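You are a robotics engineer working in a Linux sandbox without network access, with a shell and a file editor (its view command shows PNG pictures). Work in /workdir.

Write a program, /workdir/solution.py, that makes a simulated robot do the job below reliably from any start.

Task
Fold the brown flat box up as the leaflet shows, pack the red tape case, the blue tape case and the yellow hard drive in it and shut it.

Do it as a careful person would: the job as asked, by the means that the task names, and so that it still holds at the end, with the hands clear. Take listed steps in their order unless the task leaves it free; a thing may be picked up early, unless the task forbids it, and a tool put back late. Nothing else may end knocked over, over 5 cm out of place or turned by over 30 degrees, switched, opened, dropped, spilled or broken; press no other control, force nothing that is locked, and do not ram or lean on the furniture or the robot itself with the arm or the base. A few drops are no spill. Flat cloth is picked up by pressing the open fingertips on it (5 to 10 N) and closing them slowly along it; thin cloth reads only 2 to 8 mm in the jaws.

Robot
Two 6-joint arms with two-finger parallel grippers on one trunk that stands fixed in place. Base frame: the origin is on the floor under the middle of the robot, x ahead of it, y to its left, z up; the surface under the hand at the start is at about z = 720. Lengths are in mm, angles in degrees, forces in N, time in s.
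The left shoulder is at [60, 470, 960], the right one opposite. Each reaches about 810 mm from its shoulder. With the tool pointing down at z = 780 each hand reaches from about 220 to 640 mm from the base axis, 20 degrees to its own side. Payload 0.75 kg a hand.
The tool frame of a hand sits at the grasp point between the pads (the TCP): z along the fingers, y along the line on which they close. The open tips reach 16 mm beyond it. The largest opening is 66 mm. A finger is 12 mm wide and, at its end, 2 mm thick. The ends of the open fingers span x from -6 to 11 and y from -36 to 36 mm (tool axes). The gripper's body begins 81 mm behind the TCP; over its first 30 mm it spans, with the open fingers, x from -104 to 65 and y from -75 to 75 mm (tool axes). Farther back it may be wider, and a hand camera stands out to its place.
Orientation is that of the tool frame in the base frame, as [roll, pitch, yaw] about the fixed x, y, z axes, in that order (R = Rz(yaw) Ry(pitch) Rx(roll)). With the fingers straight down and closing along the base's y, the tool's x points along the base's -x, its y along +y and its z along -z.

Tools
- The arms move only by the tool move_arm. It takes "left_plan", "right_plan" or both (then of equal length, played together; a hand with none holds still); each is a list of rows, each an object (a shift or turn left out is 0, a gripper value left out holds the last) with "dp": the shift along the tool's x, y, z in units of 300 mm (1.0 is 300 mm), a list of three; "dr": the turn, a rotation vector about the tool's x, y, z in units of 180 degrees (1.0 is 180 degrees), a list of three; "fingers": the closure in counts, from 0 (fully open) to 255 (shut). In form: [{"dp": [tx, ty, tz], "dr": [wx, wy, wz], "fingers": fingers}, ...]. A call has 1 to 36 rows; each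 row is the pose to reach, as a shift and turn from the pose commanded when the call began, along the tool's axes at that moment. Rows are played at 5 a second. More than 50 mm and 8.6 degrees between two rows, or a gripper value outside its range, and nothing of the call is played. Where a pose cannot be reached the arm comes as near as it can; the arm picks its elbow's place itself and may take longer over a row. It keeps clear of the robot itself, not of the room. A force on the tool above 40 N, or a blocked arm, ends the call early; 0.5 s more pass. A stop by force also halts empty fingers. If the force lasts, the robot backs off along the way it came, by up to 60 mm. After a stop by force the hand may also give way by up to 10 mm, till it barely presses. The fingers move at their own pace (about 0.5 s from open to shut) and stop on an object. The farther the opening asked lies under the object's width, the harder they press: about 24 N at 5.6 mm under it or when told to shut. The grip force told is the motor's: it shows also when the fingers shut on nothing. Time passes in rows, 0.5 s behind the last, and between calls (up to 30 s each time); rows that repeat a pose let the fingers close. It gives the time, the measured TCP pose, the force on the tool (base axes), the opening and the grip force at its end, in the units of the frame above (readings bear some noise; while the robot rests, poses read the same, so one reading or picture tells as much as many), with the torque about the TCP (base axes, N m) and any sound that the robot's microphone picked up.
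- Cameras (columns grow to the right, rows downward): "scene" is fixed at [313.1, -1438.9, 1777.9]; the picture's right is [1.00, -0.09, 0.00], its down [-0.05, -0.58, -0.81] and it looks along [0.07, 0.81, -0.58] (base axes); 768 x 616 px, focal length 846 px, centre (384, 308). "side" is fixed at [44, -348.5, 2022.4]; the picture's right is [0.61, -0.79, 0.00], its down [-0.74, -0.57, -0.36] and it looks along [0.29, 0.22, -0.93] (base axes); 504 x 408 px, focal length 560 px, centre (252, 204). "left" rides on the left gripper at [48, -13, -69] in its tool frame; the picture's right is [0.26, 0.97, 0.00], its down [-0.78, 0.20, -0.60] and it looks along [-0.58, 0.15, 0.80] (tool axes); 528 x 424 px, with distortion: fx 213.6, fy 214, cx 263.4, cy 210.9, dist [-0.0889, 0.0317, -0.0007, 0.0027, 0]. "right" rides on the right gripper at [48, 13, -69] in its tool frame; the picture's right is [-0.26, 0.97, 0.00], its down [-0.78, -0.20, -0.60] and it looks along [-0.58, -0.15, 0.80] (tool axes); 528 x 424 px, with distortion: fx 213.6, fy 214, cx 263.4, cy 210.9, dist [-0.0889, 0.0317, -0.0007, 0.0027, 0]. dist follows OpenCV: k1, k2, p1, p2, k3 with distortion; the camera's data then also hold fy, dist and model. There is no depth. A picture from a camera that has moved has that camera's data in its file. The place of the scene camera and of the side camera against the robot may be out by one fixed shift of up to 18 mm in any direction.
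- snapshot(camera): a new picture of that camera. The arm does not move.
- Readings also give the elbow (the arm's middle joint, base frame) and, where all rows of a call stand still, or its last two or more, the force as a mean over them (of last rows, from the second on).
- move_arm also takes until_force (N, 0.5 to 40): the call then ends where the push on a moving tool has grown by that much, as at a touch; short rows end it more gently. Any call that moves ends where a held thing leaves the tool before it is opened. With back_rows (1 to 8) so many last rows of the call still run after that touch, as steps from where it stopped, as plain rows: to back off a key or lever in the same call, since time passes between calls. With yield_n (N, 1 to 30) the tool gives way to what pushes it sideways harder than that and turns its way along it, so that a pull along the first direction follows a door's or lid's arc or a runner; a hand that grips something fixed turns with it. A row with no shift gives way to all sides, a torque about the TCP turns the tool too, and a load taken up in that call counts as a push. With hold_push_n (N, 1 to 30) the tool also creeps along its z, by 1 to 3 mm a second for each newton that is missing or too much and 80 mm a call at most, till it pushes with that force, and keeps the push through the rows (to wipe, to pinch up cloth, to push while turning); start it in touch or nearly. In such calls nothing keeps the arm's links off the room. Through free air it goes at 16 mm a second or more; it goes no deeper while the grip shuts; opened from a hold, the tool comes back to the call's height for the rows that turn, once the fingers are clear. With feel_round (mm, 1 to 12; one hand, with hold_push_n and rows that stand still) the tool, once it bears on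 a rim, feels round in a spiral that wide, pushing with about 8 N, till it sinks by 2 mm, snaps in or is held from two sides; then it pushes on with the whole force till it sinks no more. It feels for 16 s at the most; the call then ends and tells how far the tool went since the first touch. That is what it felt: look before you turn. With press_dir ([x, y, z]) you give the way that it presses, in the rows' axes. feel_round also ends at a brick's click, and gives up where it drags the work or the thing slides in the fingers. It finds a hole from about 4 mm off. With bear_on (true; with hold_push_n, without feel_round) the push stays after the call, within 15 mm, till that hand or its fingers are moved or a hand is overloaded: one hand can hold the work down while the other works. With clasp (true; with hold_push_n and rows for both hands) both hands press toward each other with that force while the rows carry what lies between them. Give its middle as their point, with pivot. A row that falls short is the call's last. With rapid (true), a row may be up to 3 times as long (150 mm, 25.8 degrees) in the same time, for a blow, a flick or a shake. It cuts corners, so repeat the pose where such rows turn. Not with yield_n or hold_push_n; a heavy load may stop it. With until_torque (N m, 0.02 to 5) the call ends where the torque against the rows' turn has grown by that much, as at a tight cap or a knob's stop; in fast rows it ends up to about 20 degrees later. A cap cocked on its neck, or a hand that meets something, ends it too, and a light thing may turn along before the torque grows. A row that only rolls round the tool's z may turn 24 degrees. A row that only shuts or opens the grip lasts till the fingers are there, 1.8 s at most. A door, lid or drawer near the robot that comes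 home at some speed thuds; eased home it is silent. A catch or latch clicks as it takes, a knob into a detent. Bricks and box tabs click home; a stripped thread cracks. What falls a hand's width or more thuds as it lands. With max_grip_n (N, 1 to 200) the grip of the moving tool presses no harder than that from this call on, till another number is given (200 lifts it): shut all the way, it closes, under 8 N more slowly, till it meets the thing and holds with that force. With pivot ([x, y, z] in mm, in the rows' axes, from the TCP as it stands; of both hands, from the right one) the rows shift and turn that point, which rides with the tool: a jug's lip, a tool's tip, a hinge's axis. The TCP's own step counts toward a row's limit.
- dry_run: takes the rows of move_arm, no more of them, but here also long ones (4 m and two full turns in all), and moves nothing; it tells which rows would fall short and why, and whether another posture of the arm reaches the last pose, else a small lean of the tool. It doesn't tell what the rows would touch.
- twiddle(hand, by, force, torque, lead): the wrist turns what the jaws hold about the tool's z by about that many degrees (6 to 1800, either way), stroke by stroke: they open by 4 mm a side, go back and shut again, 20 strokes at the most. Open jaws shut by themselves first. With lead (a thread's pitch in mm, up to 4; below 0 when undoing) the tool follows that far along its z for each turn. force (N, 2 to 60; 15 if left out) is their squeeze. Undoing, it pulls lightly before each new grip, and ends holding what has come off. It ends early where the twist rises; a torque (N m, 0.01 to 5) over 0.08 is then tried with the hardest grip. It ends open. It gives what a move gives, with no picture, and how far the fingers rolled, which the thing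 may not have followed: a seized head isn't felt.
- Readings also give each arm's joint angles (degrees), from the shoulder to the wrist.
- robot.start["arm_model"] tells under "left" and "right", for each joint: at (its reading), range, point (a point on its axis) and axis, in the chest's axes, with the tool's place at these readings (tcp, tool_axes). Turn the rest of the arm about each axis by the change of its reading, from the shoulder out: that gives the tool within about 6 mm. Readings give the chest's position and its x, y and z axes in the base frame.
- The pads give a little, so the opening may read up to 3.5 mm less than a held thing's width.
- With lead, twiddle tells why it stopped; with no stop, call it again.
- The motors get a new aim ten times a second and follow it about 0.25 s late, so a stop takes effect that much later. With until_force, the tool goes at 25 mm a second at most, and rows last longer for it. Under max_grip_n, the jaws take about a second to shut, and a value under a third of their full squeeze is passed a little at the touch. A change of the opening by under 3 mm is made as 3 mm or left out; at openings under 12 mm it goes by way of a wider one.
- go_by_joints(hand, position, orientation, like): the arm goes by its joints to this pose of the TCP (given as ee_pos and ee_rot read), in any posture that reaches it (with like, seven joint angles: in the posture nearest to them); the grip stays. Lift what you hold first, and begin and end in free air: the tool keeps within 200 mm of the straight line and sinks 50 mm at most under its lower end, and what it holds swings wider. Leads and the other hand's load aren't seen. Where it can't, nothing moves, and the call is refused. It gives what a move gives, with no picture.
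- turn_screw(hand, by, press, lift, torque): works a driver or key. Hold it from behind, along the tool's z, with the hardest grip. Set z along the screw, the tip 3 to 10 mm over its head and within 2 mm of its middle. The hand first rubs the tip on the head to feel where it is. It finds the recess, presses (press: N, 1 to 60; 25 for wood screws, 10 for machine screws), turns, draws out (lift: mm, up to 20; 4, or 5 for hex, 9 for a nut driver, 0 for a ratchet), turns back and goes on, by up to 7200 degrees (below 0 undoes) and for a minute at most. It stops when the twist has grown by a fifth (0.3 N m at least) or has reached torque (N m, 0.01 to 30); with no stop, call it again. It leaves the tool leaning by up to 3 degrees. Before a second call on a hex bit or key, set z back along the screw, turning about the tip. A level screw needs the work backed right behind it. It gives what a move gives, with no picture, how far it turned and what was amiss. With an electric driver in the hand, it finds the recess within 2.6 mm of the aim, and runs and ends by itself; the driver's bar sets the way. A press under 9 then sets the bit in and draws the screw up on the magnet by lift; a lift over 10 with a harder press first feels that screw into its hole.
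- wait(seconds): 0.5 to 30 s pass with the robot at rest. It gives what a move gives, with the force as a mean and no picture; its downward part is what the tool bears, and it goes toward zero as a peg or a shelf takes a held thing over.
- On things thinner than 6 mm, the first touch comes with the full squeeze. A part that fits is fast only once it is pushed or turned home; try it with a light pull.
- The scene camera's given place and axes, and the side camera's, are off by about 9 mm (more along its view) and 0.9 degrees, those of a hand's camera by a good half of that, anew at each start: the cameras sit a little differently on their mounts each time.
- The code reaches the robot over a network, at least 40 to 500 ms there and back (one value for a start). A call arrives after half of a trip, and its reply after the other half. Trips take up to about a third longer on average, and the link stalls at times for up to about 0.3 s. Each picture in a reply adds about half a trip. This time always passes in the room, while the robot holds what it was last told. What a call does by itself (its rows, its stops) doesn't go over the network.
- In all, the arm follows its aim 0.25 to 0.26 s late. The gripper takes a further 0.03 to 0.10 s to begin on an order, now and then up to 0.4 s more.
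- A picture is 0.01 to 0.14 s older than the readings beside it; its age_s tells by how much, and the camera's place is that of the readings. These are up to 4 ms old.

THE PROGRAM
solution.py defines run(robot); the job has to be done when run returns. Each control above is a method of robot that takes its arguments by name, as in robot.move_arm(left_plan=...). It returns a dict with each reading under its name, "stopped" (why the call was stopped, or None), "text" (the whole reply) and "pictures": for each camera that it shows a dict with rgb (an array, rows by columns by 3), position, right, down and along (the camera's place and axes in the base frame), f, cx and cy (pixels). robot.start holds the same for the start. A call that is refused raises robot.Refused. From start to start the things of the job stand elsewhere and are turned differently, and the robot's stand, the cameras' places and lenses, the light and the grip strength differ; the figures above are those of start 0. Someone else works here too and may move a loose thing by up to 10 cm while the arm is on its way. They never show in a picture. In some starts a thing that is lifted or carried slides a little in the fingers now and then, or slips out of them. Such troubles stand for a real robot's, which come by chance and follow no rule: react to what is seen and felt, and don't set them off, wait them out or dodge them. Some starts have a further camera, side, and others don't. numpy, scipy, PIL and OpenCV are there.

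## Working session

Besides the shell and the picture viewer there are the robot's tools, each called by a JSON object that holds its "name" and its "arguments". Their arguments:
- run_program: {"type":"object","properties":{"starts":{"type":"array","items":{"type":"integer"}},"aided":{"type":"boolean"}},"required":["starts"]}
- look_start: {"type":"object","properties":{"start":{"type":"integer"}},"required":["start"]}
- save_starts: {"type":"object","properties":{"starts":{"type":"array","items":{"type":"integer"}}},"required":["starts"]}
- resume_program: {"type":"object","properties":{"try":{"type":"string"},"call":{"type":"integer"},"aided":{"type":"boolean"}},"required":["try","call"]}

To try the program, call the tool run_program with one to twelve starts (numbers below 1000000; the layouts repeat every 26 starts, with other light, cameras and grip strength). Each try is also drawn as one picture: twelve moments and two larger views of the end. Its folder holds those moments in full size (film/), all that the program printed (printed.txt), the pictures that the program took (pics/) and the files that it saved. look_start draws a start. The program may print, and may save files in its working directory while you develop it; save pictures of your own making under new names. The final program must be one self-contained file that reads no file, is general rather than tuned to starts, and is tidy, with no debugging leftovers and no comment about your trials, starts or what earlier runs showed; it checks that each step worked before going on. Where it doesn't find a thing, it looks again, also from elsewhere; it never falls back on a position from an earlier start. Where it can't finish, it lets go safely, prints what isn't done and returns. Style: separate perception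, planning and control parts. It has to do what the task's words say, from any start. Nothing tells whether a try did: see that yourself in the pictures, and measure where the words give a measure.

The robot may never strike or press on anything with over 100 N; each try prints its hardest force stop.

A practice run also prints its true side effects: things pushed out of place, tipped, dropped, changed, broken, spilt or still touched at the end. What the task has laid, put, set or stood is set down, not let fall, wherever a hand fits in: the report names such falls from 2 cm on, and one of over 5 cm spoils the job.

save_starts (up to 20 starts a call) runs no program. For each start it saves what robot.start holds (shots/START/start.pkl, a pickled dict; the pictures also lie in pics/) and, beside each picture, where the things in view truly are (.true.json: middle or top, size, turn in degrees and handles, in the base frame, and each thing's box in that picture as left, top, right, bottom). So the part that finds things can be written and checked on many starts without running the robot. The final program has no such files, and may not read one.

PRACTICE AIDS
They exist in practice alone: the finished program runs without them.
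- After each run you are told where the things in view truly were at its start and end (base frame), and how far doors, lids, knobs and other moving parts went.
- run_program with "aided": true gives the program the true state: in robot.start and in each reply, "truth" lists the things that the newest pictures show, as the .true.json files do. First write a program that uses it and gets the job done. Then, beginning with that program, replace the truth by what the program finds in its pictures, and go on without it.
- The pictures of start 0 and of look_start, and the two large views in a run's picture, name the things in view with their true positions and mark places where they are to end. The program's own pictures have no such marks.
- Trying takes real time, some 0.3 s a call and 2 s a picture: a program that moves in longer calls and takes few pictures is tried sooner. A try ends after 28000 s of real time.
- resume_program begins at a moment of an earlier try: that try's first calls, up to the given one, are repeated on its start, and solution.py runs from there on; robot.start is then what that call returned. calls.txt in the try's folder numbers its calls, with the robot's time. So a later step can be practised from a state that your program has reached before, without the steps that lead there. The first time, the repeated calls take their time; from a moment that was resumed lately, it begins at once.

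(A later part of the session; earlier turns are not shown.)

```bash
cd /workdir/src; cat 50_motions.py
```

```text
# ======================================================================================================
# Planning: the motions of the hands, in the frame of the thing they work on
# ======================================================================================================

NO_PUSH = np.zeros(3)
HOVER = 55.0


class Key(NamedTuple):
    """A moment of a motion: the tool's pose, its opening, and the force that the tip at tool y = 'at' exerts."""
    pose: np.ndarray
    gap: float
    push: np.ndarray = NO_PUSH
    at: float = 0.0

    def moved(self, T):
        return self._replace(pose=T @ self.pose, push=T[:3, :3] @ self.push)

    def above(self, height):
        return self._replace(pose=raised(self.pose, height), push=NO_PUSH)

    def pressing(self, force):
        return self._replace(push=-UP * force)

    def toward(self, other, t):
        return Key(blend(self.pose, other.pose, t), *(a + (b - a) * t for a, b in zip(self[1:], other[1:])))


def backed_off(key, distance):
    return Key(key.pose @ pose([0, 0, -distance]), key.gap)


class Plan(NamedTuple):
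    """One way to do a step: the hand, the keys it passes (the first is where it hovers), what made them, and
    the panels that it must not touch."""
    side: str
    keys: list
    cost: float = 0.0
    style: object = None
    avoid: tuple = ()


class Jaws(NamedTuple):
    """Open jaws across a crease. Points are (out, up) from the crease; a positive tilt leans the hand inward."""
    crease: np.ndarray
    flip: int
    lean: float

    def inner_at(self, point, tilt, gap, push=(0, 0)):
        across = np.array([cos(tilt), 0, sin(tilt)])
        middle = np.array([point[0], 0, point[1] + 6 * abs(sin(self.lean))]) + across * gap / 2
        R = axes([sin(tilt), 0, -cos(tilt)], across * self.flip) @ ry(self.lean * self.flip)
        return Key(tips_at(middle, R), gap, np.array([push[0], 0.0, push[1]]), -self.flip * gap / 2).moved(self.crease)

    def outer_at(self, point, tilt, gap, push=(0, 0)):
        return self.inner_at(np.subtract(point, gap * heading(tilt)), tilt, gap, push)._replace(at=self.flip * gap / 2)

    def between(self, inner, outer, press=0.0):
        span = np.subtract(outer, inner)
        return self.inner_at(inner, atan2(span[1], span[0]), np.linalg.norm(span), (0, -press))


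def jaw_styles(crease, alongs, leans=(0, 15, -15)):
    """The ways to set jaws across a crease, each with its cost; the first place along it is the best."""
    for along, flip, lean in itertools.product(alongs, (1, -1), leans):
        yield Jaws(crease_frame(crease, along), flip, lean), abs(along - alongs[0]) / 15 + abs(lean) / 3


def on_flap(radius, angle):
    """A point of a flap's outer face."""
    return np.array([0, CARD / 2]) + radius * heading(angle) + CARD / 2 * heading(angle - 90)


# ---- one flap, one hand: the inner fingertip holds the box down and the outer one turns the flap

PRESS = 19.0
FLAT = 10.0         # up to this angle a flap's edge has to be pinched at the very tip
MOST_TILT = 49.0
FLAP_PLACES = {"side": (0, 30, -30), "wing": (205,), "tuck": (0, 40, -40), "top": (0, 20, -20)}


def flap_start(jaws, length, rest):
    """Jaws round a flap: one tip inside the crease, the other at the table beyond the flap's edge."""
    outer = on_flap(length, rest)[0] + 5
    return jaws.between((-7, CARD), (outer, 0)) if rest <= FLAT else jaws.between((max(outer - 64, -length), CARD), (outer, 2))


def flap_roll(jaws, length, rest, gap, end):
    """The hand rolls about the inner tip and closes, so that the flap's edge keeps its place on the outer finger.

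    'gap' is the opening at which that finger meets the edge. Gives the keys of the roll by the flap's angle.
    """
    inner = np.array([on_flap(length, rest)[0] - gap, CARD])
    first, end = length * sin(rest) - 2 * (rest > FLAT), rest + 46 if rest <= FLAT else end
    keys, tilt = {}, 0.0
    for angle in np.linspace(rest, end, int((end - rest) / 5) + 2):
        span = on_flap(length, angle) - inner
        depth = np.interp(angle, [rest, rest + 50], [first, min(first, -0.75 * inner[0], 0.35 * length)])
        sticking = atan2(span[1], span[0]) - np.degrees(np.arcsin(min(depth / np.linalg.norm(span), 1)))
        if sticking > MOST_TILT and angle < 98:
            break
        tilt = min(max(sticking, tilt), MOST_TILT) if keys else sticking
        gap, normal = span @ heading(tilt) - 0.078 * (span @ heading(tilt + 90)), heading(angle - 90)
        if angle - tilt > 80:
            gap = max(gap, (on_flap(0, angle) - inner) @ normal / (heading(tilt) @ normal))
        keys[angle] = jaws.inner_at(inner, tilt, gap, (-4, -PRESS - 2) if rest <= FLAT else (0, -PRESS))
    return keys


def flap_release(jaws, tool, gap):
    """From a tool pose and opening, the jaws open and right themselves while the inner tip holds the box.

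    A fingertip that is lifted off at a steep slant takes the card along. The fingers are quicker than the arm,
    so each opening comes one key late.
    """
    inner, outer = apply(inv(jaws.crease) @ tool, TIP + np.outer([-1, 1], [0, jaws.flip * max(gap, 1) / 2, 0]))
    tilt, steps = atan2(*(outer - inner)[[2, 0]]), np.linspace(0, 1, int(OPEN - gap) // 7 + 3)
    keys = [jaws.inner_at((inner[0], CARD), np.interp(t, [0.4, 1], [tilt, min(tilt, 28)]), gap + (OPEN - gap) * t, (0, -11))
            for t in steps]
    return [key._replace(gap=earlier.gap) for earlier, key in zip(keys[:1] + keys, keys + keys[-1:])]


def flap_plans(name, rest, end):
    length = flap_length(name)
    for jaws, cost in jaw_styles(name, FLAP_PLACES[name.split()[-1]]):
        start = flap_start(jaws, length, rest)
        roll = list(flap_roll(jaws, length, rest, start.gap - 5, end).values())
        free = flap_release(jaws, roll[-1].pose, roll[-1].gap)[-1]
        keys = [start.above(HOVER), start, *roll[::-5][::-1], free.above(HOVER)]
        yield from (Plan(side, keys, cost, jaws) for side in SIDES)


# ---- shut fingers as a stick: to hold the box down, to drag it, to shut the lid

def stick_styles(tilts, spins=(0, 90, 180, 270), bearings=range(0, 360, 45)):
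    """Orientations of a shut hand that leans by a tilt toward a bearing, each with its cost."""
    for tilt in tilts:
        for bearing, spin in itertools.product(bearings if tilt else (0, 45), spins):
            yield rz(bearing) @ ry(tilt) @ DOWN @ rz(spin), tilt / 10


def stick_on(point, R):
    """A shut hand whose tip just touches this point of a level face."""
    return Key(tips_at(np.asarray(point, float) + UP * 6 * abs(R[2, 0]), R), 0.0)


HOLD = 13.0


def hold_plans(places, sides=SIDES):
    """A stick on the box's floor, or on its front while that lies flat. The first place is the best."""
    for place in places:
        rank = np.linalg.norm(np.subtract(place, places[0])) / 25
        for R, cost in stick_styles((0, 22, 38)):
            key, walls = stick_on([*place, CARD], R), WALLS[:2 if place[1] < -70 else None]
            yield from (Plan(side, [key.above(HOVER + 15), key], cost + rank, None, walls) for side in sides)


# ---- an ear: jaws astride it turn with it. They push it low down, or the side wall would tip and jam it

EAR_END = 128.0


def ear_way(name, style, angles):
    across, along = -1 if "left" in name else 1, -1 if "front" in name else 1
    (lean, flip), keys = style, []
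    outward = lambda angle: np.array([across * cos(angle), along * sin(angle), 0])
    for angle in angles:
        R = lean @ axes(-UP, flip * outward(min(max(angle, 0.4 * angle - 5), 15 + 0.66 * angle)))
        gap = np.interp(angle, [-20, 20, 60, 100], [42, 28, 26, max(14, 44 * np.hypot(*lean[:2, 2]))])
        outer = np.array([101.5 * across, 73.2 * along, 9 + 6 * abs(R[2, 0])]) + 43 * outward(angle + 90) + 1.5 * outward(angle)
        keys.append(Key(tips_at(outer - flip * R[:, 1] * gap / 2, R), gap))
    return keys


def ear_plans(name, start):
    across, along = -1 if "left" in name else 1, -1 if "front" in name else 1
    for tilt, slant, flip in itertools.product((0, 15, 26, 35), (0, -15, -30, 12), (1, -1)):
        lean = from_rotvec(tilt * np.cross(UP, [across * sin(slant), along * cos(slant), 0]))
        keys = ear_way(name, (lean, flip), np.linspace(start, EAR_END, 5))
        for side in SIDES if tilt or not slant else ():
            yield Plan(side, [keys[0].above(HOVER + 10), *keys, keys[2].above(HOVER + 10)], tilt / 10 + abs(slant) / 20, (lean, flip))


# ---- a back ear has to stand square, or the back wall catches under it. A stick bends it on, once the sides are fast

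SQUARE_END = 169.0


def ear_squaring(name, R, angles):
    across = -1 if "left" in name else 1
    outward = lambda angle: np.array([across * cos(angle), sin(angle), 0])
    skin = (np.vstack([FINGER_SKIN, FINGER_SKIN * [1, -1, 1]]) - TIP) @ R.T
    skin = skin[skin[:, 2] < 19]
    return [Key(tips_at([101.5 * across, 73.2, 24] + 38 * outward(angle + 90)
                        + (CARD / 2 - (skin @ outward(angle)).min()) * outward(angle), R), 0.0) for angle in angles]


def ear_squaring_plans(name, rest):
    for R, cost in stick_styles((0, 20, 35)):
        keys = ear_squaring(name, R, np.linspace(rest - 16, SQUARE_END - 12, 4))
        keys = [keys[0].above(HOVER), *keys, keys[1].above(HOVER)]
        yield from (Plan(side, keys, cost, R, (PANELS[name].parent,)) for side in SIDES)


# ---- the front: wall, wall top and inner wall roll over the ears

FRONT_LEANS = (0, 12, -12, 24, -24, 34, -34)


def on_inner_wall(bend, radius):
    """A point of the inner wall's outer face while the front wall stands; 'bend' is that of both upper creases."""
    return (np.array([0, CARD / 2 + 42.9]) + 6.9 * heading(90 + min(bend, 90))
            + radius * heading(90 + bend) + CARD / 2 * heading(bend))


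def front_lift(jaws, top):
    """Jaws that hold the raised inner wall draw the front wall up from the table."""
    keys = []
    for angle in np.linspace(0, 60, 7):
        slope = max(top, 42) + angle * 0.8
        middle = np.array([0, CARD / 2]) + 42.9 * heading(angle) + 25 * heading(slope)
        keys.append(jaws.inner_at(middle - 15 * heading(slope - 90), slope - 90, 30.0, min(angle, 8) * heading(angle + 90)))
    return keys


def front_lift_plans(top):
    for jaws, cost in jaw_styles("front", (0, 20, -20), FRONT_LEANS):
        keys = front_lift(jaws, top)
        yield Plan("left", [backed_off(keys[0], 60), keys[0], keys[3], keys[-1], backed_off(keys[3], 50)], cost, jaws)


BACKING = 24.0      # the height at which a fingertip backs the standing front wall


def front_raise(jaws, rest):
    """Jaws that lean outward take the bent front between them, and the lower tip raises the wall."""
    tilt = np.interp(rest, [20, 50], [-32, -40])
    under = on_flap(41, rest) + 9 * heading(tilt)
    under[1] = max(under[1], 3.0)
    keys = [jaws.outer_at(under + back * heading(90 + tilt), tilt, OPEN) for back in (75, 20, 0)]
    for t in np.linspace(0, 1, 7):
        angle, radius = rest + (90 - rest) * t, np.interp(t, [0.3, 1], [33, BACKING])
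        push = min(0.3 + 3 * t, 1) * 240 / radius * heading(angle + 90) - 4 * t * heading(angle)
        keys.append(jaws.outer_at(on_flap(radius, angle), tilt + (-52 - tilt) * t, OPEN, push))
    return keys


ROLL_PUSHES = {60: (-10, -3), 80: (-8, -7), 100: (-6, -8), 120: (-4, -7)}


def front_roll(jaws):
    """The inner tip rolls the inner wall over, while the outer one backs the front wall."""
    keys = []
    for bend, (out, up) in ROLL_PUSHES.items():
        key = jaws.between(on_inner_wall(bend, np.interp(bend, [80, 120], [27, 32])), (CARD / 2, BACKING))
        keys.append(key._replace(push=jaws.crease[:3, :3] @ [out, 0, up], at=0.0))
    return keys


class Squeeze(NamedTuple):
    """The jaws take the rolled front near its foot, and draw the tabs over the floor into their slots.

    The inner tip has to stay on the wall's face: below the edge, the wall would wedge itself against the finger.
    """
    down: list
    shut: list
    rock: list
    seat: list

    @classmethod
    def of(cls, jaws, height=9.0):
        def key(middle, gap, push, tilt=0):
            return jaws.inner_at(np.add(middle, [0, height]) - gap / 2 * heading(tilt), tilt, gap, push)._replace(at=0.0)
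        return cls([key((-17, 12), 37, (-3, -7)), key((-13, 7), 29, (0, -8)), key((-10.5, 0), 24, (0, -8))],
                   [key((-8, 0), 18, (6, 0), -2), key((-5, 0), 0, (14, 0), -6)],
                   [key((-4, 0), 0, (14, 0), 2), key((-4, 0), 0, (14, 0), -10)],
                   [key((-4, -2), 0, (4, -11), 3)])


def front_plans(rest):
    for jaws, cost in jaw_styles("front", (0,), FRONT_LEANS):
        squeeze = Squeeze.of(jaws)
        keys = front_raise(jaws, rest)[::3] + front_roll(jaws)[::2] + squeeze.down[2:] + squeeze.seat
        yield Plan("left", keys + [keys[-1].above(HOVER)], cost, jaws)


# ---- the back wall and the lid

def lid_lift(style, angles):
    """Fingertips that pinch a wing carry the lid round the back wall's crease; the wing turns between them."""
    (across, flip, least), frame, keys = style[:3], crease_frame("back"), []
    for angle in angles:
        pinch, slope = np.array([0, CARD / 2]) + 125 * heading(angle) + 17 * heading(angle + 90), max(least, angle + 50)
        push = (3 * heading(angle) + 2.5 * heading(angle + 90)) * min(angle / 10, 1)
        R = axes([-cos(slope), 0, -sin(slope)], [0, flip, 0])
        keys.append(Key(tips_at([pinch[0], -96 * across, pinch[1]], R), 28.0, np.array([push[0], 0, push[1]])).moved(frame))
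    return keys


def lid_lift_plans(rest):
    for style in itertools.product((1, -1), (1, -1), (90, 72, 108), (90, 80, 70)):
        keys = lid_lift(style, np.linspace(rest, style[3], 4))
        keys = [backed_off(keys[0], HOVER), *keys, backed_off(keys[2], 45)]
        yield from (Plan(side, keys, abs(style[2] - 90) / 15 + (90 - style[3]) / 3, style) for side in SIDES)


def on_lid(turn, radius):
    """A point of the lid's outer face; 'turn' is the bend of the back wall's crease and the lid's together."""
    return (np.array([0, CARD / 2]) + 43.1 * heading(min(turn, 90)) + radius * heading(turn)
            + CARD / 2 * heading(turn - 90))


AJAR = 160.0        # here the wings are in, and the tuck flap can still pass over the front wall
LID_MOMENT = 320.0  # N mm


def lid_sweep(jaws, turns):
    """One fingertip takes the lid over, and slides toward its crease; the other comes to stand behind the back wall."""
    keys, tilt = [], -36
    for turn in turns:
        radius = np.interp(turn, [95, 130], [105, 45])
        gap = np.interp(turn, [105, 135], [0, (CARD / 2 + 1 - on_lid(AJAR, 45)[0]) / cos(tilt)])
        keys.append(jaws.inner_at(on_lid(turn, radius), tilt, gap, LID_MOMENT / radius * heading(turn + 90)))
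    return keys


def lid_sweep_plans(rest):
    for jaws, cost in jaw_styles("back", (0,)):
        keys = lid_sweep(jaws, np.linspace(rest - 22, AJAR, 6))
        yield Plan("right", [backed_off(keys[0], 110), *keys, backed_off(keys[-1], 50)], cost, jaws)


def turn_under(jaws, tool, gap):
    """How far the lid is turned while it bears on the inner fingertip of these jaws."""
    out, _, up = apply(inv(jaws.crease) @ tool, TIP - [0, jaws.flip * gap / 2, 0])
    return atan2(up - WALL - CARD / 2, out) % 360


TUCK_TILT, TUCK_RADIUS, TUCK_IN, TUCKED = -40.0, 22.0, 103.0, 169.0


def lid_corner(turn):
    """The tuck flap's crease, seen from the front wall's."""
    return np.array([-153.0, WALL]) + 143 * heading(180 - turn)


def on_tuck(jaws, turn, bend, spare=0.0, push=(0, 0)):
    """Jaws round the lid's corner: the outer tip is on the tuck flap, the inner one on the lid or 'spare' from it."""
    along, normal = 180 - turn - bend, heading(270 - turn)
    point = TUCK_RADIUS * heading(along) + CARD / 2 * heading(along + 90)
    gap = (TUCK_RADIUS + CARD / 2) / -(heading(TUCK_TILT) @ normal) + spare
    return jaws.outer_at(lid_corner(turn) + point, TUCK_TILT, gap, push)._replace(at=0.0)


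def on_shut_lid(jaws):
    return jaws.inner_at((-26, WALL + CARD / 2), -30, 0)


def stop_plans(tuck):
    """A shut hand that bears on the front wall's top, so that the box can neither tip nor slide. It can also tuck
    the flap in and press the lid home."""
    for jaws, cost in jaw_styles("front", (0,), FRONT_LEANS[:5]):
        key = jaws.inner_at((-2, WALL + CARD / 2), TUCK_TILT, 0)
        keys = [backed_off(key, 70), on_tuck(jaws, AJAR, tuck - 30, 16), on_tuck(jaws, TUCKED, TUCK_IN), on_shut_lid(jaws)]
        yield Plan("left", [key.above(HOVER), *keys, key], cost, jaws)


def lid_press_plans():
    for R, cost in stick_styles((0, 20, 35)):
        key = stick_on([0, -48, WALL + CARD / 2], R)
        yield from (Plan(side, [key.above(HOVER + 25), key], cost) for side in SIDES)


# ---- packing: the tape cases go in with room for the fingers, and are pushed apart for the drive

SLOTS = (50.0, -50.0)       # where the tape cases are set down, along the box's x
PACKED_Y = 3.0
SPREAD = 48.0
WING_ROOM = 89.0            # beyond this an item is in the way of a wing of the lid
DRAG = 7.0                  # the force on an item that is drawn along


def item_grips():
    """The ways to take an item across its width, in its own frame, each with its cost."""
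    for lean, spin in itertools.product((0, 14, -14, 26, -26, 36, -36), (0, 180)):
        yield tips_at([0, 0, 8], ry(lean) @ DOWN @ rz(spin)), abs(lean) / 8


def carrying_way(start, goal, turn):
    """The poses of an item from where it lies to where it is to lie. It goes no higher than it must."""
    a, b = np.array([*start[:3, 3], place_of(start)[2]]), np.array([*goal[:3, 3], place_of(start)[2] + turn])
    near = max(1 - 150 / np.linalg.norm(b[:2] - a[:2]), 0)
    stops = [(0, 0, a[2]), (0, 0, a[2] + 26), (near / 2, 0.4, TABLE + 46), (near, 0.8, TABLE + 60), (1, 1, TABLE + 60),
             (1, 1, b[2])]
    return [lying([*(a + (b - a) * t)[:2], a[3] + turn * u], z) for t, u, z in stops]


def carry_plans(scene, name, goal):
    """Plans in the box's frame that take an item to a goal, which it may reach either way round."""
    start = inv(scene.box) @ scene.items[name]
    least = wrap(place_of(goal)[2] - place_of(start)[2], 180)
    for (grip, cost), turn in itertools.product(item_grips(), (least, least - 180 * np.sign(least))):
        way = [inv(scene.box) @ T @ grip for T in carrying_way(scene.items[name], scene.box @ goal, turn)]
        keys = [Key(raised(way[0], HOVER), OPEN), *(Key(T, 60.0) for T in way), Key(raised(way[-1], HOVER + 10), 60.0)]
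        yield from (Plan(side, keys, cost + abs(turn) / 60, (grip, turn), ("lid", "tuck")) for side in SIDES)


def spread_plans():
    for grip, cost in item_grips():
        key = Key(lying([0, PACKED_Y, 90], CARD) @ grip, SPREAD)
        yield from (Plan(side, [key.above(HOVER + 10), key], cost, None, ("lid", "tuck")) for side in SIDES)


def drag_plans(scene, name, shift):
    """Plans in the box's frame for a stick on an item, which draws it along."""
    start, end = (apply(inv(scene.box), scene.items[name][:3, 3] + UP * ITEM_SIZES[name][2] + way) for way in (0, shift))
    for R, cost in stick_styles((0, 22, 32, 40)):
        keys = [stick_on(start, R).above(HOVER), stick_on(start, R), stick_on(end, R), stick_on(end, R).above(HOVER)]
        yield from (Plan(side, keys, cost, None, tuple(CREASES)) for side in SIDES)


# ---- a standing wall as a handle

def wall_grip(jaws, angle):
    """Jaws astride a wall; they set it upright as they shut."""
    upright = np.clip(angle, 84, 94)
    return jaws.outer_at(on_flap(24, upright) + (11 + 0.6 * max(upright - angle, 0)) * heading(upright - 90), upright - 90,
                         25 + 0.6 * abs(upright - angle))


def wall_grip_plans(scene):
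    for name in ("right side", "left side"):
        if scene.angles[name] > 62:
            for jaws, cost in jaw_styles(name, (0, 35, -35), (0, 20, -20)):
                key = wall_grip(jaws, scene.angles[name])
                yield from (Plan(side, [key.above(HOVER), key], cost) for side in SIDES)


# ---- looking: the fingers hide the lower half of a hand's picture

CAMERA = np.array([48.0, 0.0, -70.0])
SIGHT = unit([-0.3, 0, 1])


def look_plans(target, distances=(250, 200), tilts=(0, 20, 38, 52)):
    """Open hands whose cameras look at a point. The style of each is the camera's place."""
    for (R, cost), distance in itertools.product(stick_styles(tilts), distances):
        eye = np.asarray(target, float) - R @ SIGHT * distance
        key = Key(pose(eye - R @ CAMERA, R), OPEN)
        yield from (Plan(side, [key], cost / 4 + (distances[0] - distance) / 25, eye, tuple(PANELS)) for side in SIDES)
```

```bash
cd /workdir/src; cat 55_choice.py 60_control.py
```

```text
# ======================================================================================================
# Planning: choosing among motions, finding a place for the box, routes through the air
# ======================================================================================================

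COMFORT = 15.0      # more room than this is no better
AMPLE = 12.0        # and for more than this the box is not moved any farther
SCANT = -4.0        # as a last resort the margins are cut by so much
PARK = {side: pose([300, -400 * MIRROR[side], 1000], DOWN) for side in SIDES}


def joint_ways(side, poses):
    """The joint angles along each of some rows of tool poses. The wrist keeps its posture along a row."""
    ways = solve_joints(side, poses)
    ways = np.where(np.abs(ways[:, :1, 3:4]) > 100, flipped(ways), ways)
    return ways[:, :1] + np.cumsum(wrap(np.diff(ways, axis=1, prepend=ways[:, :1])), 1)


def joint_room(ways):
    """For each way, the margin to the joints' ends, to a stretched elbow and to a straight wrist."""
    ends = np.minimum(ways - JOINT_RANGE[:, 0], JOINT_RANGE[:, 1] - ways).min((1, 2))
    swing = np.abs(np.diff(ways[..., 3], axis=1)).max(1, initial=0)
    rooms = np.min([2 * (ends - 4.5), ways[..., 2].min(1) - 30, np.abs(ways[..., 4]).min(1) - 11, 95 - swing], 0)
    return np.nan_to_num(rooms, nan=-50.0)


def air_room(shape, scene, item=None):
    """The margin of an arm to the robot's stand and to the things beside the box, but for an item that it takes."""
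    points, fingers = np.vstack(shape), len(shape.fingers)
    radii = LINK_RADIUS * (np.arange(len(points)) >= fingers + len(shape.palm))
    rooms = [(block.distance(points) - radii)[fingers if item and name == "clutter" else 0:].min() - 6
             for name, block in scene.obstacles().items() if name != item]
    return min([(STAND.distance(points) - radii).min() - 15, *rooms])


class Choice(NamedTuple):
    """A plan with the box in a certain place."""
    plan: Plan
    room: float         # the least margin to any limit
    joints: np.ndarray
    shape: ArmShape

    @property
    def score(self):
        return min(self.room, COMFORT) - self.plan.cost


class Options:
    """Plans to choose from. What does not depend on the box's place is worked out once."""

    def __init__(self, plans, scene):
        self.plans, self.panels = list(plans), replace(scene, box=np.eye(4)).panel_blocks
        longest = max(len(plan.keys) for plan in self.plans)
        self.poses = np.array([[key.pose for key in (plan.keys + plan.keys[-1:] * longest)[:longest]] for plan in self.plans])
        self.sides, self.costs = (np.array(column) for column in zip(*((plan.side, plan.cost) for plan in self.plans)))
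        self.skin = functools.cache(self.skin)

    def skin(self, index):
        """The fingers and the palm along a plan, in the box's frame, and their margin to the table and the panels."""
        plan = self.plans[index]
        fingers, palm = hand_skin(plan.side, self.poses[index, :len(plan.keys)], [key.gap for key in plan.keys])
        gaps = [block.distance(np.vstack([fingers, palm])).min() for block in self.panels(plan.avoid)]
        return fingers, palm, min(4 * (palm[:, 2].min() - 3.5), 3 * (min(gaps, default=99) - 6))

    def ranked(self, scene, needed=0.0, item=None):
        """The choices that leave at least the needed room, the best first."""
        ways = np.zeros((*self.poses.shape[:2], 6))
        for side in set(self.sides):
            ways[self.sides == side] = joint_ways(side, scene.box @ self.poses[self.sides == side])
        rooms = joint_room(ways)
        queue = sorted((self.costs[index] - min(rooms[index], COMFORT), index, None) for index in np.flatnonzero(rooms >= needed))
        while queue:
            _, index, choice = heapq.heappop(queue)
            if choice:
                yield choice
            elif self.skin(index)[2] >= needed:
                (fingers, palm, room), plan = self.skin(index), self.plans[index]
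                way = ways[index, :len(plan.keys)]
                shape = ArmShape(apply(scene.box, fingers), apply(scene.box, palm), link_points(plan.side, way))
                choice = Choice(plan, min(room, rooms[index], air_room(shape, scene, item)), way, shape)
                if choice.room >= needed:
                    heapq.heappush(queue, (-choice.score, index, choice))


class Step(NamedTuple):
    """The plans for the working hand and, if one is needed, for the hand that holds the box meanwhile.

    For taking an item, 'work' is a function that makes the plans from the scene.
    """
    work: object
    hold: list = ()
    item: str = None

    def plans(self, scene):
        return self.work(scene) if callable(self.work) else self.work


class Pick(NamedTuple):
    work: Choice
    hold: Choice        # None in a step for one hand
    room: float


class Chooser:
    """Picks the plans for a step, wherever the box may be put."""

    def __init__(self, step, scene):
        self.step, self.works, self.hand_gaps = step, Options(step.plans(scene), scene), {}
        self.holds = {side: Options(plans, scene) for side in SIDES if (plans := [plan for plan in step.hold if plan.side == side])}

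    def pick(self, scene, needed=0.0):
        """The best work and hold that leave at least the needed room; None if there are none."""
        works = Options(self.step.plans(scene), scene) if callable(self.step.work) else self.works
        holds, best, best_score = {side: options.ranked(scene, needed) for side, options in self.holds.items()}, None, -np.inf
        for work in itertools.islice(works.ranked(scene, needed, self.step.item), 10):
            other = OTHER[work.plan.side]
            if not holds:
                return Pick(work, None, work.room)
            if work.score <= best_score:
                break
            holds[other], these = itertools.tee(holds.get(other, ()))
            for hold in these:
                if hold.score - work.plan.cost <= best_score:
                    break
                cost, room = work.plan.cost + hold.plan.cost, min(work.room, hold.room, COMFORT, self.hand_gap(work, hold) - 22)
                if room >= max(needed, best_score + cost):
                    room = min(room, work.shape.links_distance(hold.shape) - 18)
                if room >= needed and room - cost > best_score:
                    best, best_score = Pick(work, hold, room), room - cost
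        return best

    def hand_gap(self, work, hold):
        pair = id(work.plan), id(hold.plan)
        if pair not in self.hand_gaps:
            self.hand_gaps[pair] = least_distance(work.shape.hand, hold.shape.hand)
        return self.hand_gaps[pair]


def box_room(scene, places):
    """The margins of the box, were it at these places, to the table's edge and to the things round it."""
    poses = panel_poses(scene.angles)
    rim = np.vstack([apply(poses[name], np.column_stack([points, np.zeros(len(points))]))
                     for name, panel in PANELS.items()
                     for points in [np.linspace(panel.outline, np.roll(panel.outline, -1, 0), 5)[1:].reshape(-1, 2)]])
    points = np.array([apply(lying(place), np.vstack([[0, 200, 0], rim])) for place in places])
    supported = np.minimum(points[:, 0, 0] - TABLE_EDGE, places[:, 0] - TABLE_EDGE - 85)
    return np.min([supported] + [block.distance(points).min(1) for block in (STAND, *scene.obstacles().values())], 0)


def ways_for_box(scene, turning):
    """The ways along which the box can be slid, each a list of places, with its cost; the cheapest comes first."""
    here, pitch = place_of(scene.box), np.array([15.0, 15.0, 8.0])
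    cells = grid(range(-16, 15), range(-12, 24), range(-9, 10) if turning else [0])
    places = here + cells * pitch
    wanted = (places[:, 0] < 530) & (places[:, 0] > 270) & (np.abs(wrap(places[:, 2] - 180)) < 48)
    room = box_room(scene, np.vstack([here, places[wanted]]))
    free = set(map(tuple, cells[wanted][room[1:] > min(room[0] - 2, 11)]))
    steps = [(step, np.linalg.norm(step * pitch * [1, 1, 2]) / 30) for step in grid(*[(-1, 0, 1)] * 3)]
    queue = [(0.0, [(0.0, 0.0, 0.0)])]
    free.discard(queue[0][1][0])
    while queue:
        cost, way = heapq.heappop(queue)
        if cost:
            yield [here + np.multiply(cell, pitch) for cell in way[1:]], cost
        for step, length in steps:
            if (cell := tuple(way[-1] + step)) in free:
                free.remove(cell)
                heapq.heappush(queue, (cost + length, way + [cell]))


def route(side, start, goal, gap, scene, other, item=None):
    """Joint angles to pass on the way from start to goal, keeping clear of all things; the last is the goal."""
    panels = scene.panel_blocks(PANELS)

    def room_at(way):
        shape = ArmShape.at(side, way, gap)
        return min(air_room(shape, scene, item), shape.distance_to_arm(other) - 15, shape.hand[:, 2].min() - TABLE - 12,
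                   min(block.distance(shape.hand).min() for block in panels) - 8)

    def room_along(way):
        legs = [np.linspace(a, b, int(np.abs((b - a) / [3, 3, 3, 8, 8, 12]).max()) + 3)[1:-1]
                for a, b in zip([start] + way, way)]
        return room_at([*np.vstack(legs), *way[:-1]])

    def lifted(q, height):
        over = joints_for(side, raised(tool_pose(side, q), height), q)
        return q - [0, height / 8, 0, 0, 0, 0] if over is None or joint_room(over[None, None]) < -5 else over

    ways = [[goal]]
    for height in (60, 140):
        ways += [[lifted(start, height), goal], [lifted(goal, height), goal],
                 [lifted(start, height), lifted(goal, height), goal]]
    ways.append([lifted(start, 100), joints_for(side, PARK[side]), lifted(goal, 100), goal])
    enough, rated = min(room_at([start, goal]), 10.0) - 3, []
    for way in ways:
        rated.append((room_along(way), way))
        if rated[-1][0] >= enough:
            return way
    room, way = max(rated, key=lambda pair: pair[0])
    if room < min(enough, -5):
        raise Mishap(f"no free way for the {side} hand")
    return way


def better_place(scene, steps, handles, turning, least=0.0):
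    """The way to a place with more room for these steps, and the choice of a hand that can slide the box there."""
    choosers, held = [Chooser(step, scene) for step in steps], [choice.plan for choice in Options(handles, scene).ranked(scene)]

    def room_at(place, needed):
        there, room = replace(scene, box=lying(place)), AMPLE
        for chooser in choosers:
            if not (pick := chooser.pick(there, needed)):
                return None
            room = min(room, pick.room)
        return room

    def handle_for(way):
        moves = [inv(scene.box) @ lying(place) for place in way[::-3][::-1]]
        def carried(plan):
            keys = plan.keys + [plan.keys[-1].moved(move) for move in moves] + [plan.keys[0].moved(moves[-1])]
            return plan._replace(keys=keys, avoid=())
        return next(Options(map(carried, held[:40]), scene).ranked(scene), None)

    here = room_at(place_of(scene.box), least)
    best, (best_score, farthest) = None, (-np.inf, np.inf) if here is None else (here + 2, 4.0)
    for way, cost in ways_for_box(scene, turning) if held else ():
        if AMPLE - cost <= best_score or cost > farthest:
            break
        room = room_at(way[-1], max(best_score + cost, least + 0.5))
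        if room is not None and (handle := handle_for(way)):
            best, best_score, farthest = (way, handle), room - cost, min(farthest, cost + 2.5)
    return best


def nearer_place(scene, name):
    """The shift that brings an item nearest to a shoulder, on the same support and clear of the other items."""
    block, clutter = item_block(name, scene.items[name]), scene.bystanders["clutter"]
    core, reach = block._replace(half=block.half * [0.5, 0.5, 0]).corners * [1, 1, 0], np.linalg.norm
    others = [other for key, other in scene.obstacles().items() if key not in (name, "clutter")] + scene.panel_blocks(PANELS)

    def free(shift):
        return (((clutter.distance(core + shift) > 0) == (scene.items[name][2, 3] < TABLE + 6)).all()
                and all(other.distance(block.corners + shift).min() > 14 for other in others))

    shifts = [length * np.array([*heading(way), 0]) for way in range(0, 360, 15) for length in (25, 45, 65)]
    return min(filter(free, shifts), default=None, key=lambda shift: min(reach(block.pose[:3, 3] + shift - SHOULDER[side]) for side in SIDES))


def middle_of(scene, names):
    """The middle of some panels, in the box's frame."""
    return apply(inv(scene.box), np.mean([block.pose[:3, 3] for block in scene.panel_blocks(names or ["floor"])], 0))


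def view_plans(scene, target, creases, shunned):
    """Looks at a point of the box. The cheap ones show how some creases are bent, and keep away from some points."""
    poses = panel_poses(scene.angles)
    for plan in look_plans(target):
        sight, cost = np.linspace(plan.style, target, 12)[:-2], plan.cost
        for name in creases:
            across = np.cross(plan.style - target, poses[name][:3, :3] @ [*PANELS[name].axis, 0])
            cost += 8 * max(0.9 - abs(unit(across) @ poses[name][:3, 2]), 0) / len(creases)
        if len(shunned):
            cost += max(60 - cdist(sight, apply(inv(scene.box), shunned)).min(), 0) / 5
        yield plan._replace(cost=cost)


def survey_choices(scene, side, count):
    """Looks at the flat blank in postures that differ as much as they can, so that each joint's offset shows."""
    for ys, distances, tilts in (((-30, 90), (280, 220), (0, 20, 38)), ((-100, -30), (330, 280, 220), (20, 38, 52))):
        plans = [plan for y in ys for plan in look_plans([0, y, 0], distances, tilts) if plan.side == side]
        choices = [choice for choice in Options(plans, scene).ranked(scene, 18) if abs(choice.joints[0, 3]) < 85]
        if len(choices) > 3 * count:
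            break
    postures = np.array([choice.joints[0] * [2, 2, 2, 1.5, 1.5, 1] for choice in choices]).reshape(-1, 6)
    taken = [0][:len(choices)]
    while len(taken) < min(count, len(choices)):
        taken.append(cdist(postures, postures[taken]).min(1).argmax())
    return sorted((choices[index] for index in taken), key=lambda choice: choice.joints[0, 5])
# ======================================================================================================
# Control
# ======================================================================================================

STIFFNESS = np.array([5.5, 3.4, 3.9, 1.6, 2.0, 1.0])    # N m for a degree


def droop(side, q, load=np.zeros(6)):
    """How far each joint rests beyond its command, and how far friction holds it back, in degrees.

    Pressing down takes weight off the shoulder, and friction with it.
    """
    reach = np.linalg.norm((chain(side, q)[1] - SHOULDER[side])[:2])
    relief = np.clip(1 - load[1] / 7.5, 0.5, 1)
    return (np.array([0, 0.175 + 0.0026 * reach, 0.41, 0, 0, 0]),
            np.array([0.18, (0.025 + 0.0026 * reach) * relief, 0.46, 0.26, 0.33, 0.25]))


def read_pose(reply, side):
    R = Rotation.from_euler("xyz", reply[side + "_ee_rot"], degrees=True).as_matrix()
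    return pose(reply[side + "_ee_pos"], R)


def read_joints(reply, side):
    """The six joint angles, refined by the tool's pose, which is read more finely."""
    q = np.delete(np.array(reply[side + "_joint angles"], float), 2)
    fine = joints_for(side, read_pose(reply, side), q)
    return fine if fine is not None and np.abs(fine - q).max() < 0.6 else q


class Row(NamedTuple):
    """What one hand is told for a fifth of a second."""
    command: np.ndarray
    gap: float

    def seen_from(self, start):
        step = inv(start) @ self.command
        return {"dp": list(step[:3, 3] / 300), "dr": list(rotvec(step[:3, :3]) / 180),
                "fingers": int(round(np.clip(255 * (1 - self.gap / OPEN), 0, 255)))}


def playable(rows, last):
    """The rows of one call, with long ones divided, and how many of the given rows are done before each."""
    plan, done = [], [0]
    for index, row in enumerate(rows):
        count = 1 + int(max(max(np.divide(apart(last[side], row[side].command), (48, 8.3))) for side in row))
        plan += [{side: Row(blend(last[side], command, i / count), gap) for side, (command, gap) in row.items()}
                 for i in range(1, count + 1)]
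        done += [index] * (count - 1) + [index + 1]
        last = {side: row[side].command for side in row}
    return plan[:36], done


class Arm:
    """One arm's readings, and the commands that make its soft joints reach a key."""

    def __init__(self, side, start):
        self.side = side
        self.offset = np.zeros(6)       # true joint angles less read ones
        self.read(start)
        self.wanted_gap = OPEN
        self.give_up()

    def read(self, reply):
        self.q = read_joints(reply, self.side)
        self.force = np.array(reply[self.side + "_contact_force"])
        self.gap = reply[self.side + "_finger_gap"]

    def give_up(self):
        """Takes the arm as it stands for the aim."""
        self.aim, self.command = self.q.copy(), tool_pose(self.side, self.q - droop(self.side, self.q)[0])
        self.sense, self.load, self.push, self.at = np.zeros(6), np.zeros(6), NO_PUSH, 0.0

    @property
    def joints(self):
        return self.q + self.offset

    @property
    def pose(self):
        return tool_pose(self.side, self.joints)

    @property
    def key(self):
        return Key(tool_pose(self.side, self.aim + self.offset), self.wanted_gap, self.push, self.at)

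    @property
    def shape(self):
        return ArmShape.at(self.side, [self.joints], self.gap)

    @property
    def miss(self):
        """How far the fingertips stand from where they should."""
        return apply(self.pose, TIP) - apply(self.key.pose, TIP)

    def row_for(self, key, fingers):
        q = joints_for(self.side, key.pose, self.aim + self.offset)
        if q is None or (q < JOINT_RANGE[:, 0] + 2).any() or (q > JOINT_RANGE[:, 1] - 2).any():
            raise Mishap(f"a pose is out of the {self.side} hand's reach")
        torque = jacobian(self.side, q, TIP + [0, key.at, 0]).T @ key.push * np.degrees(1e-3)
        self.push, self.at, self.wanted_gap = key.push, key.at, key.gap if fingers else self.wanted_gap
        return Row(tool_pose(self.side, self.command_for_joints(q, torque / STIFFNESS)), self.wanted_gap)

    def command_for_joints(self, q, load):
        q = q - self.offset
        self.sense = np.clip(self.sense + (q + load - self.aim - self.load) / 0.15, -1, 1)
        self.aim, self.load = q, load
        sag, friction = droop(self.side, q, load)
        return q + load - sag + friction * self.sense

    def corrected_command(self):
        """The command that takes out what is left of each joint's error."""
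        error = np.where(np.abs(self.aim - self.q) < 0.08, 0.0, self.aim - self.q)
        sag, friction = droop(self.side, self.aim, self.load)
        onward = joints_for(self.side, self.command, self.q) + error
        back = self.aim + self.load - sag + 0.8 * friction * np.sign(error)
        command = np.where(error * self.sense < 0, back, onward)
        self.sense = np.where(error != 0, np.sign(error), self.sense)
        return command


class Rig:
    """The robot's calls: keys in, rows out. A call that is stopped or refused raises Mishap."""

    def __init__(self, robot):
        self.robot = robot
        self.arms = {side: Arm(side, robot.start) for side in SIDES}
        self.heard = ""

    def call(self, name, **arguments):
        try:
            reply = getattr(self.robot, name)(**arguments)
        except self.robot.Refused as refusal:
            raise Mishap(f"{name} was refused: {refusal}") from None
        if "left_ee_pos" in reply:
            for arm in self.arms.values():
                arm.read(reply)
        self.heard += " ".join(line for line in reply["text"].lower().splitlines() if line.startswith("heard"))
        return reply

    def picture(self, camera):
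        return self.call("snapshot", camera=camera)["pictures"][camera]

    def send(self, side):
        """Takes an arm to its command by the joints. Gives the reason if it was stopped."""
        T = self.arms[side].command
        like = np.insert(joints_for(side, T, self.arms[side].aim), 2, 0)
        return self.call("go_by_joints", hand=side, position=list(T[:3, 3]), like=list(like),
                         orientation=list(Rotation.from_matrix(T[:3, :3]).as_euler("xyz", degrees=True)))["stopped"]

    def resume(self, moving):
        """A stop leaves both arms with commands that no reading shows. Sets known ones, first for an arm at rest."""
        for side in sorted(SIDES, key=lambda side: side in moving):
            with contextlib.suppress(Mishap):
                self.send(side)

    def abandon(self, moving):
        for side in moving:
            self.arms[side].give_up()
        self.resume(moving)

    def jump(self, side, q):
        """Goes by the joints, through free air."""
        arm = self.arms[side]
        arm.command, arm.push = tool_pose(side, arm.command_for_joints(q, np.zeros(6))), NO_PUSH
        try:
            if stop := self.send(side):
                raise Mishap(f"the {side} arm was stopped: {stop}")
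        except Mishap:
            self.abandon([side])
            raise

    def follow(self, side, keys, **options):
        self.follow_both({side: keys}, **options)

    def follow_both(self, ways, step=12.0, turn=7.0, dwell=0, fingers=True, **options):
        """Moves the hands in time through their keys (in the base frame), by about 'step' mm and 'turn' degrees a row."""
        rows, arms = [], {side: copy.copy(self.arms[side]) for side in ways}
        for keys in zip(*ways.values()):
            legs = [(arm, arm.key, key) for arm, key in zip(arms.values(), keys)]
            size = max(max(*np.divide(apart(last.pose, key.pose), (step, turn)), np.linalg.norm(key.push - last.push) / 7)
                       for _, last, key in legs)
            count = int(np.ceil(max(size, 1) - 0.05))
            for t in np.arange(1, count + 1) / count:
                rows.append({arm.side: arm.row_for(last.toward(key, t), fingers) for arm, last, key in legs})
        for side, arm in arms.items():
            vars(self.arms[side]).update(vars(arm))
        self.play(rows + rows[-1:] * dwell, **options)

    def grip(self, side, gap, force=200, rows=3):
        arm = self.arms[side]
        arm.wanted_gap = gap
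        self.play([{side: Row(arm.command, gap)}] * rows, max_grip_n=force)

    def settle(self, side, within=1.5):
        arm = self.arms[side]
        for _ in range(3):
            if np.linalg.norm(arm.miss) > within:
                self.play([{side: Row(tool_pose(side, arm.corrected_command()), arm.wanted_gap)}])

    def play(self, rows, carrying=False, **options):
        """Plays rows, each a Row for every hand that moves. Card that slides out of the jaws is no reason to stop."""
        arms, slips = [self.arms[side] for side in rows[0]], 0
        while rows:
            plan, done = playable(rows, {arm.side: arm.command for arm in arms})
            plans = {arm.side + "_plan": [row[arm.side].seen_from(arm.command) for row in plan] for arm in arms}
            try:
                reply = self.call("move_arm", **plans, **options)
                stop = reply["stopped"] or "out of reach" * ("out of reach" in reply["text"])
                if stop and (carrying or slips > 3 or "left the tool" not in stop):
                    raise Mishap(f"a move ended early: {stop}")
            except Mishap:
                self.abandon(list(plan[0]))
                raise
            stopped_in = re.search(r"row (\d+)", stop)
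            played = min(int(stopped_in[1]), len(plan)) if stopped_in else len(plan)
            for arm in arms:
                arm.command = plan[played - 1][arm.side].command
            if stop:
                self.resume(list(plan[0]))
            rows = rows[done[played]:]
            slips += bool(stop)
```

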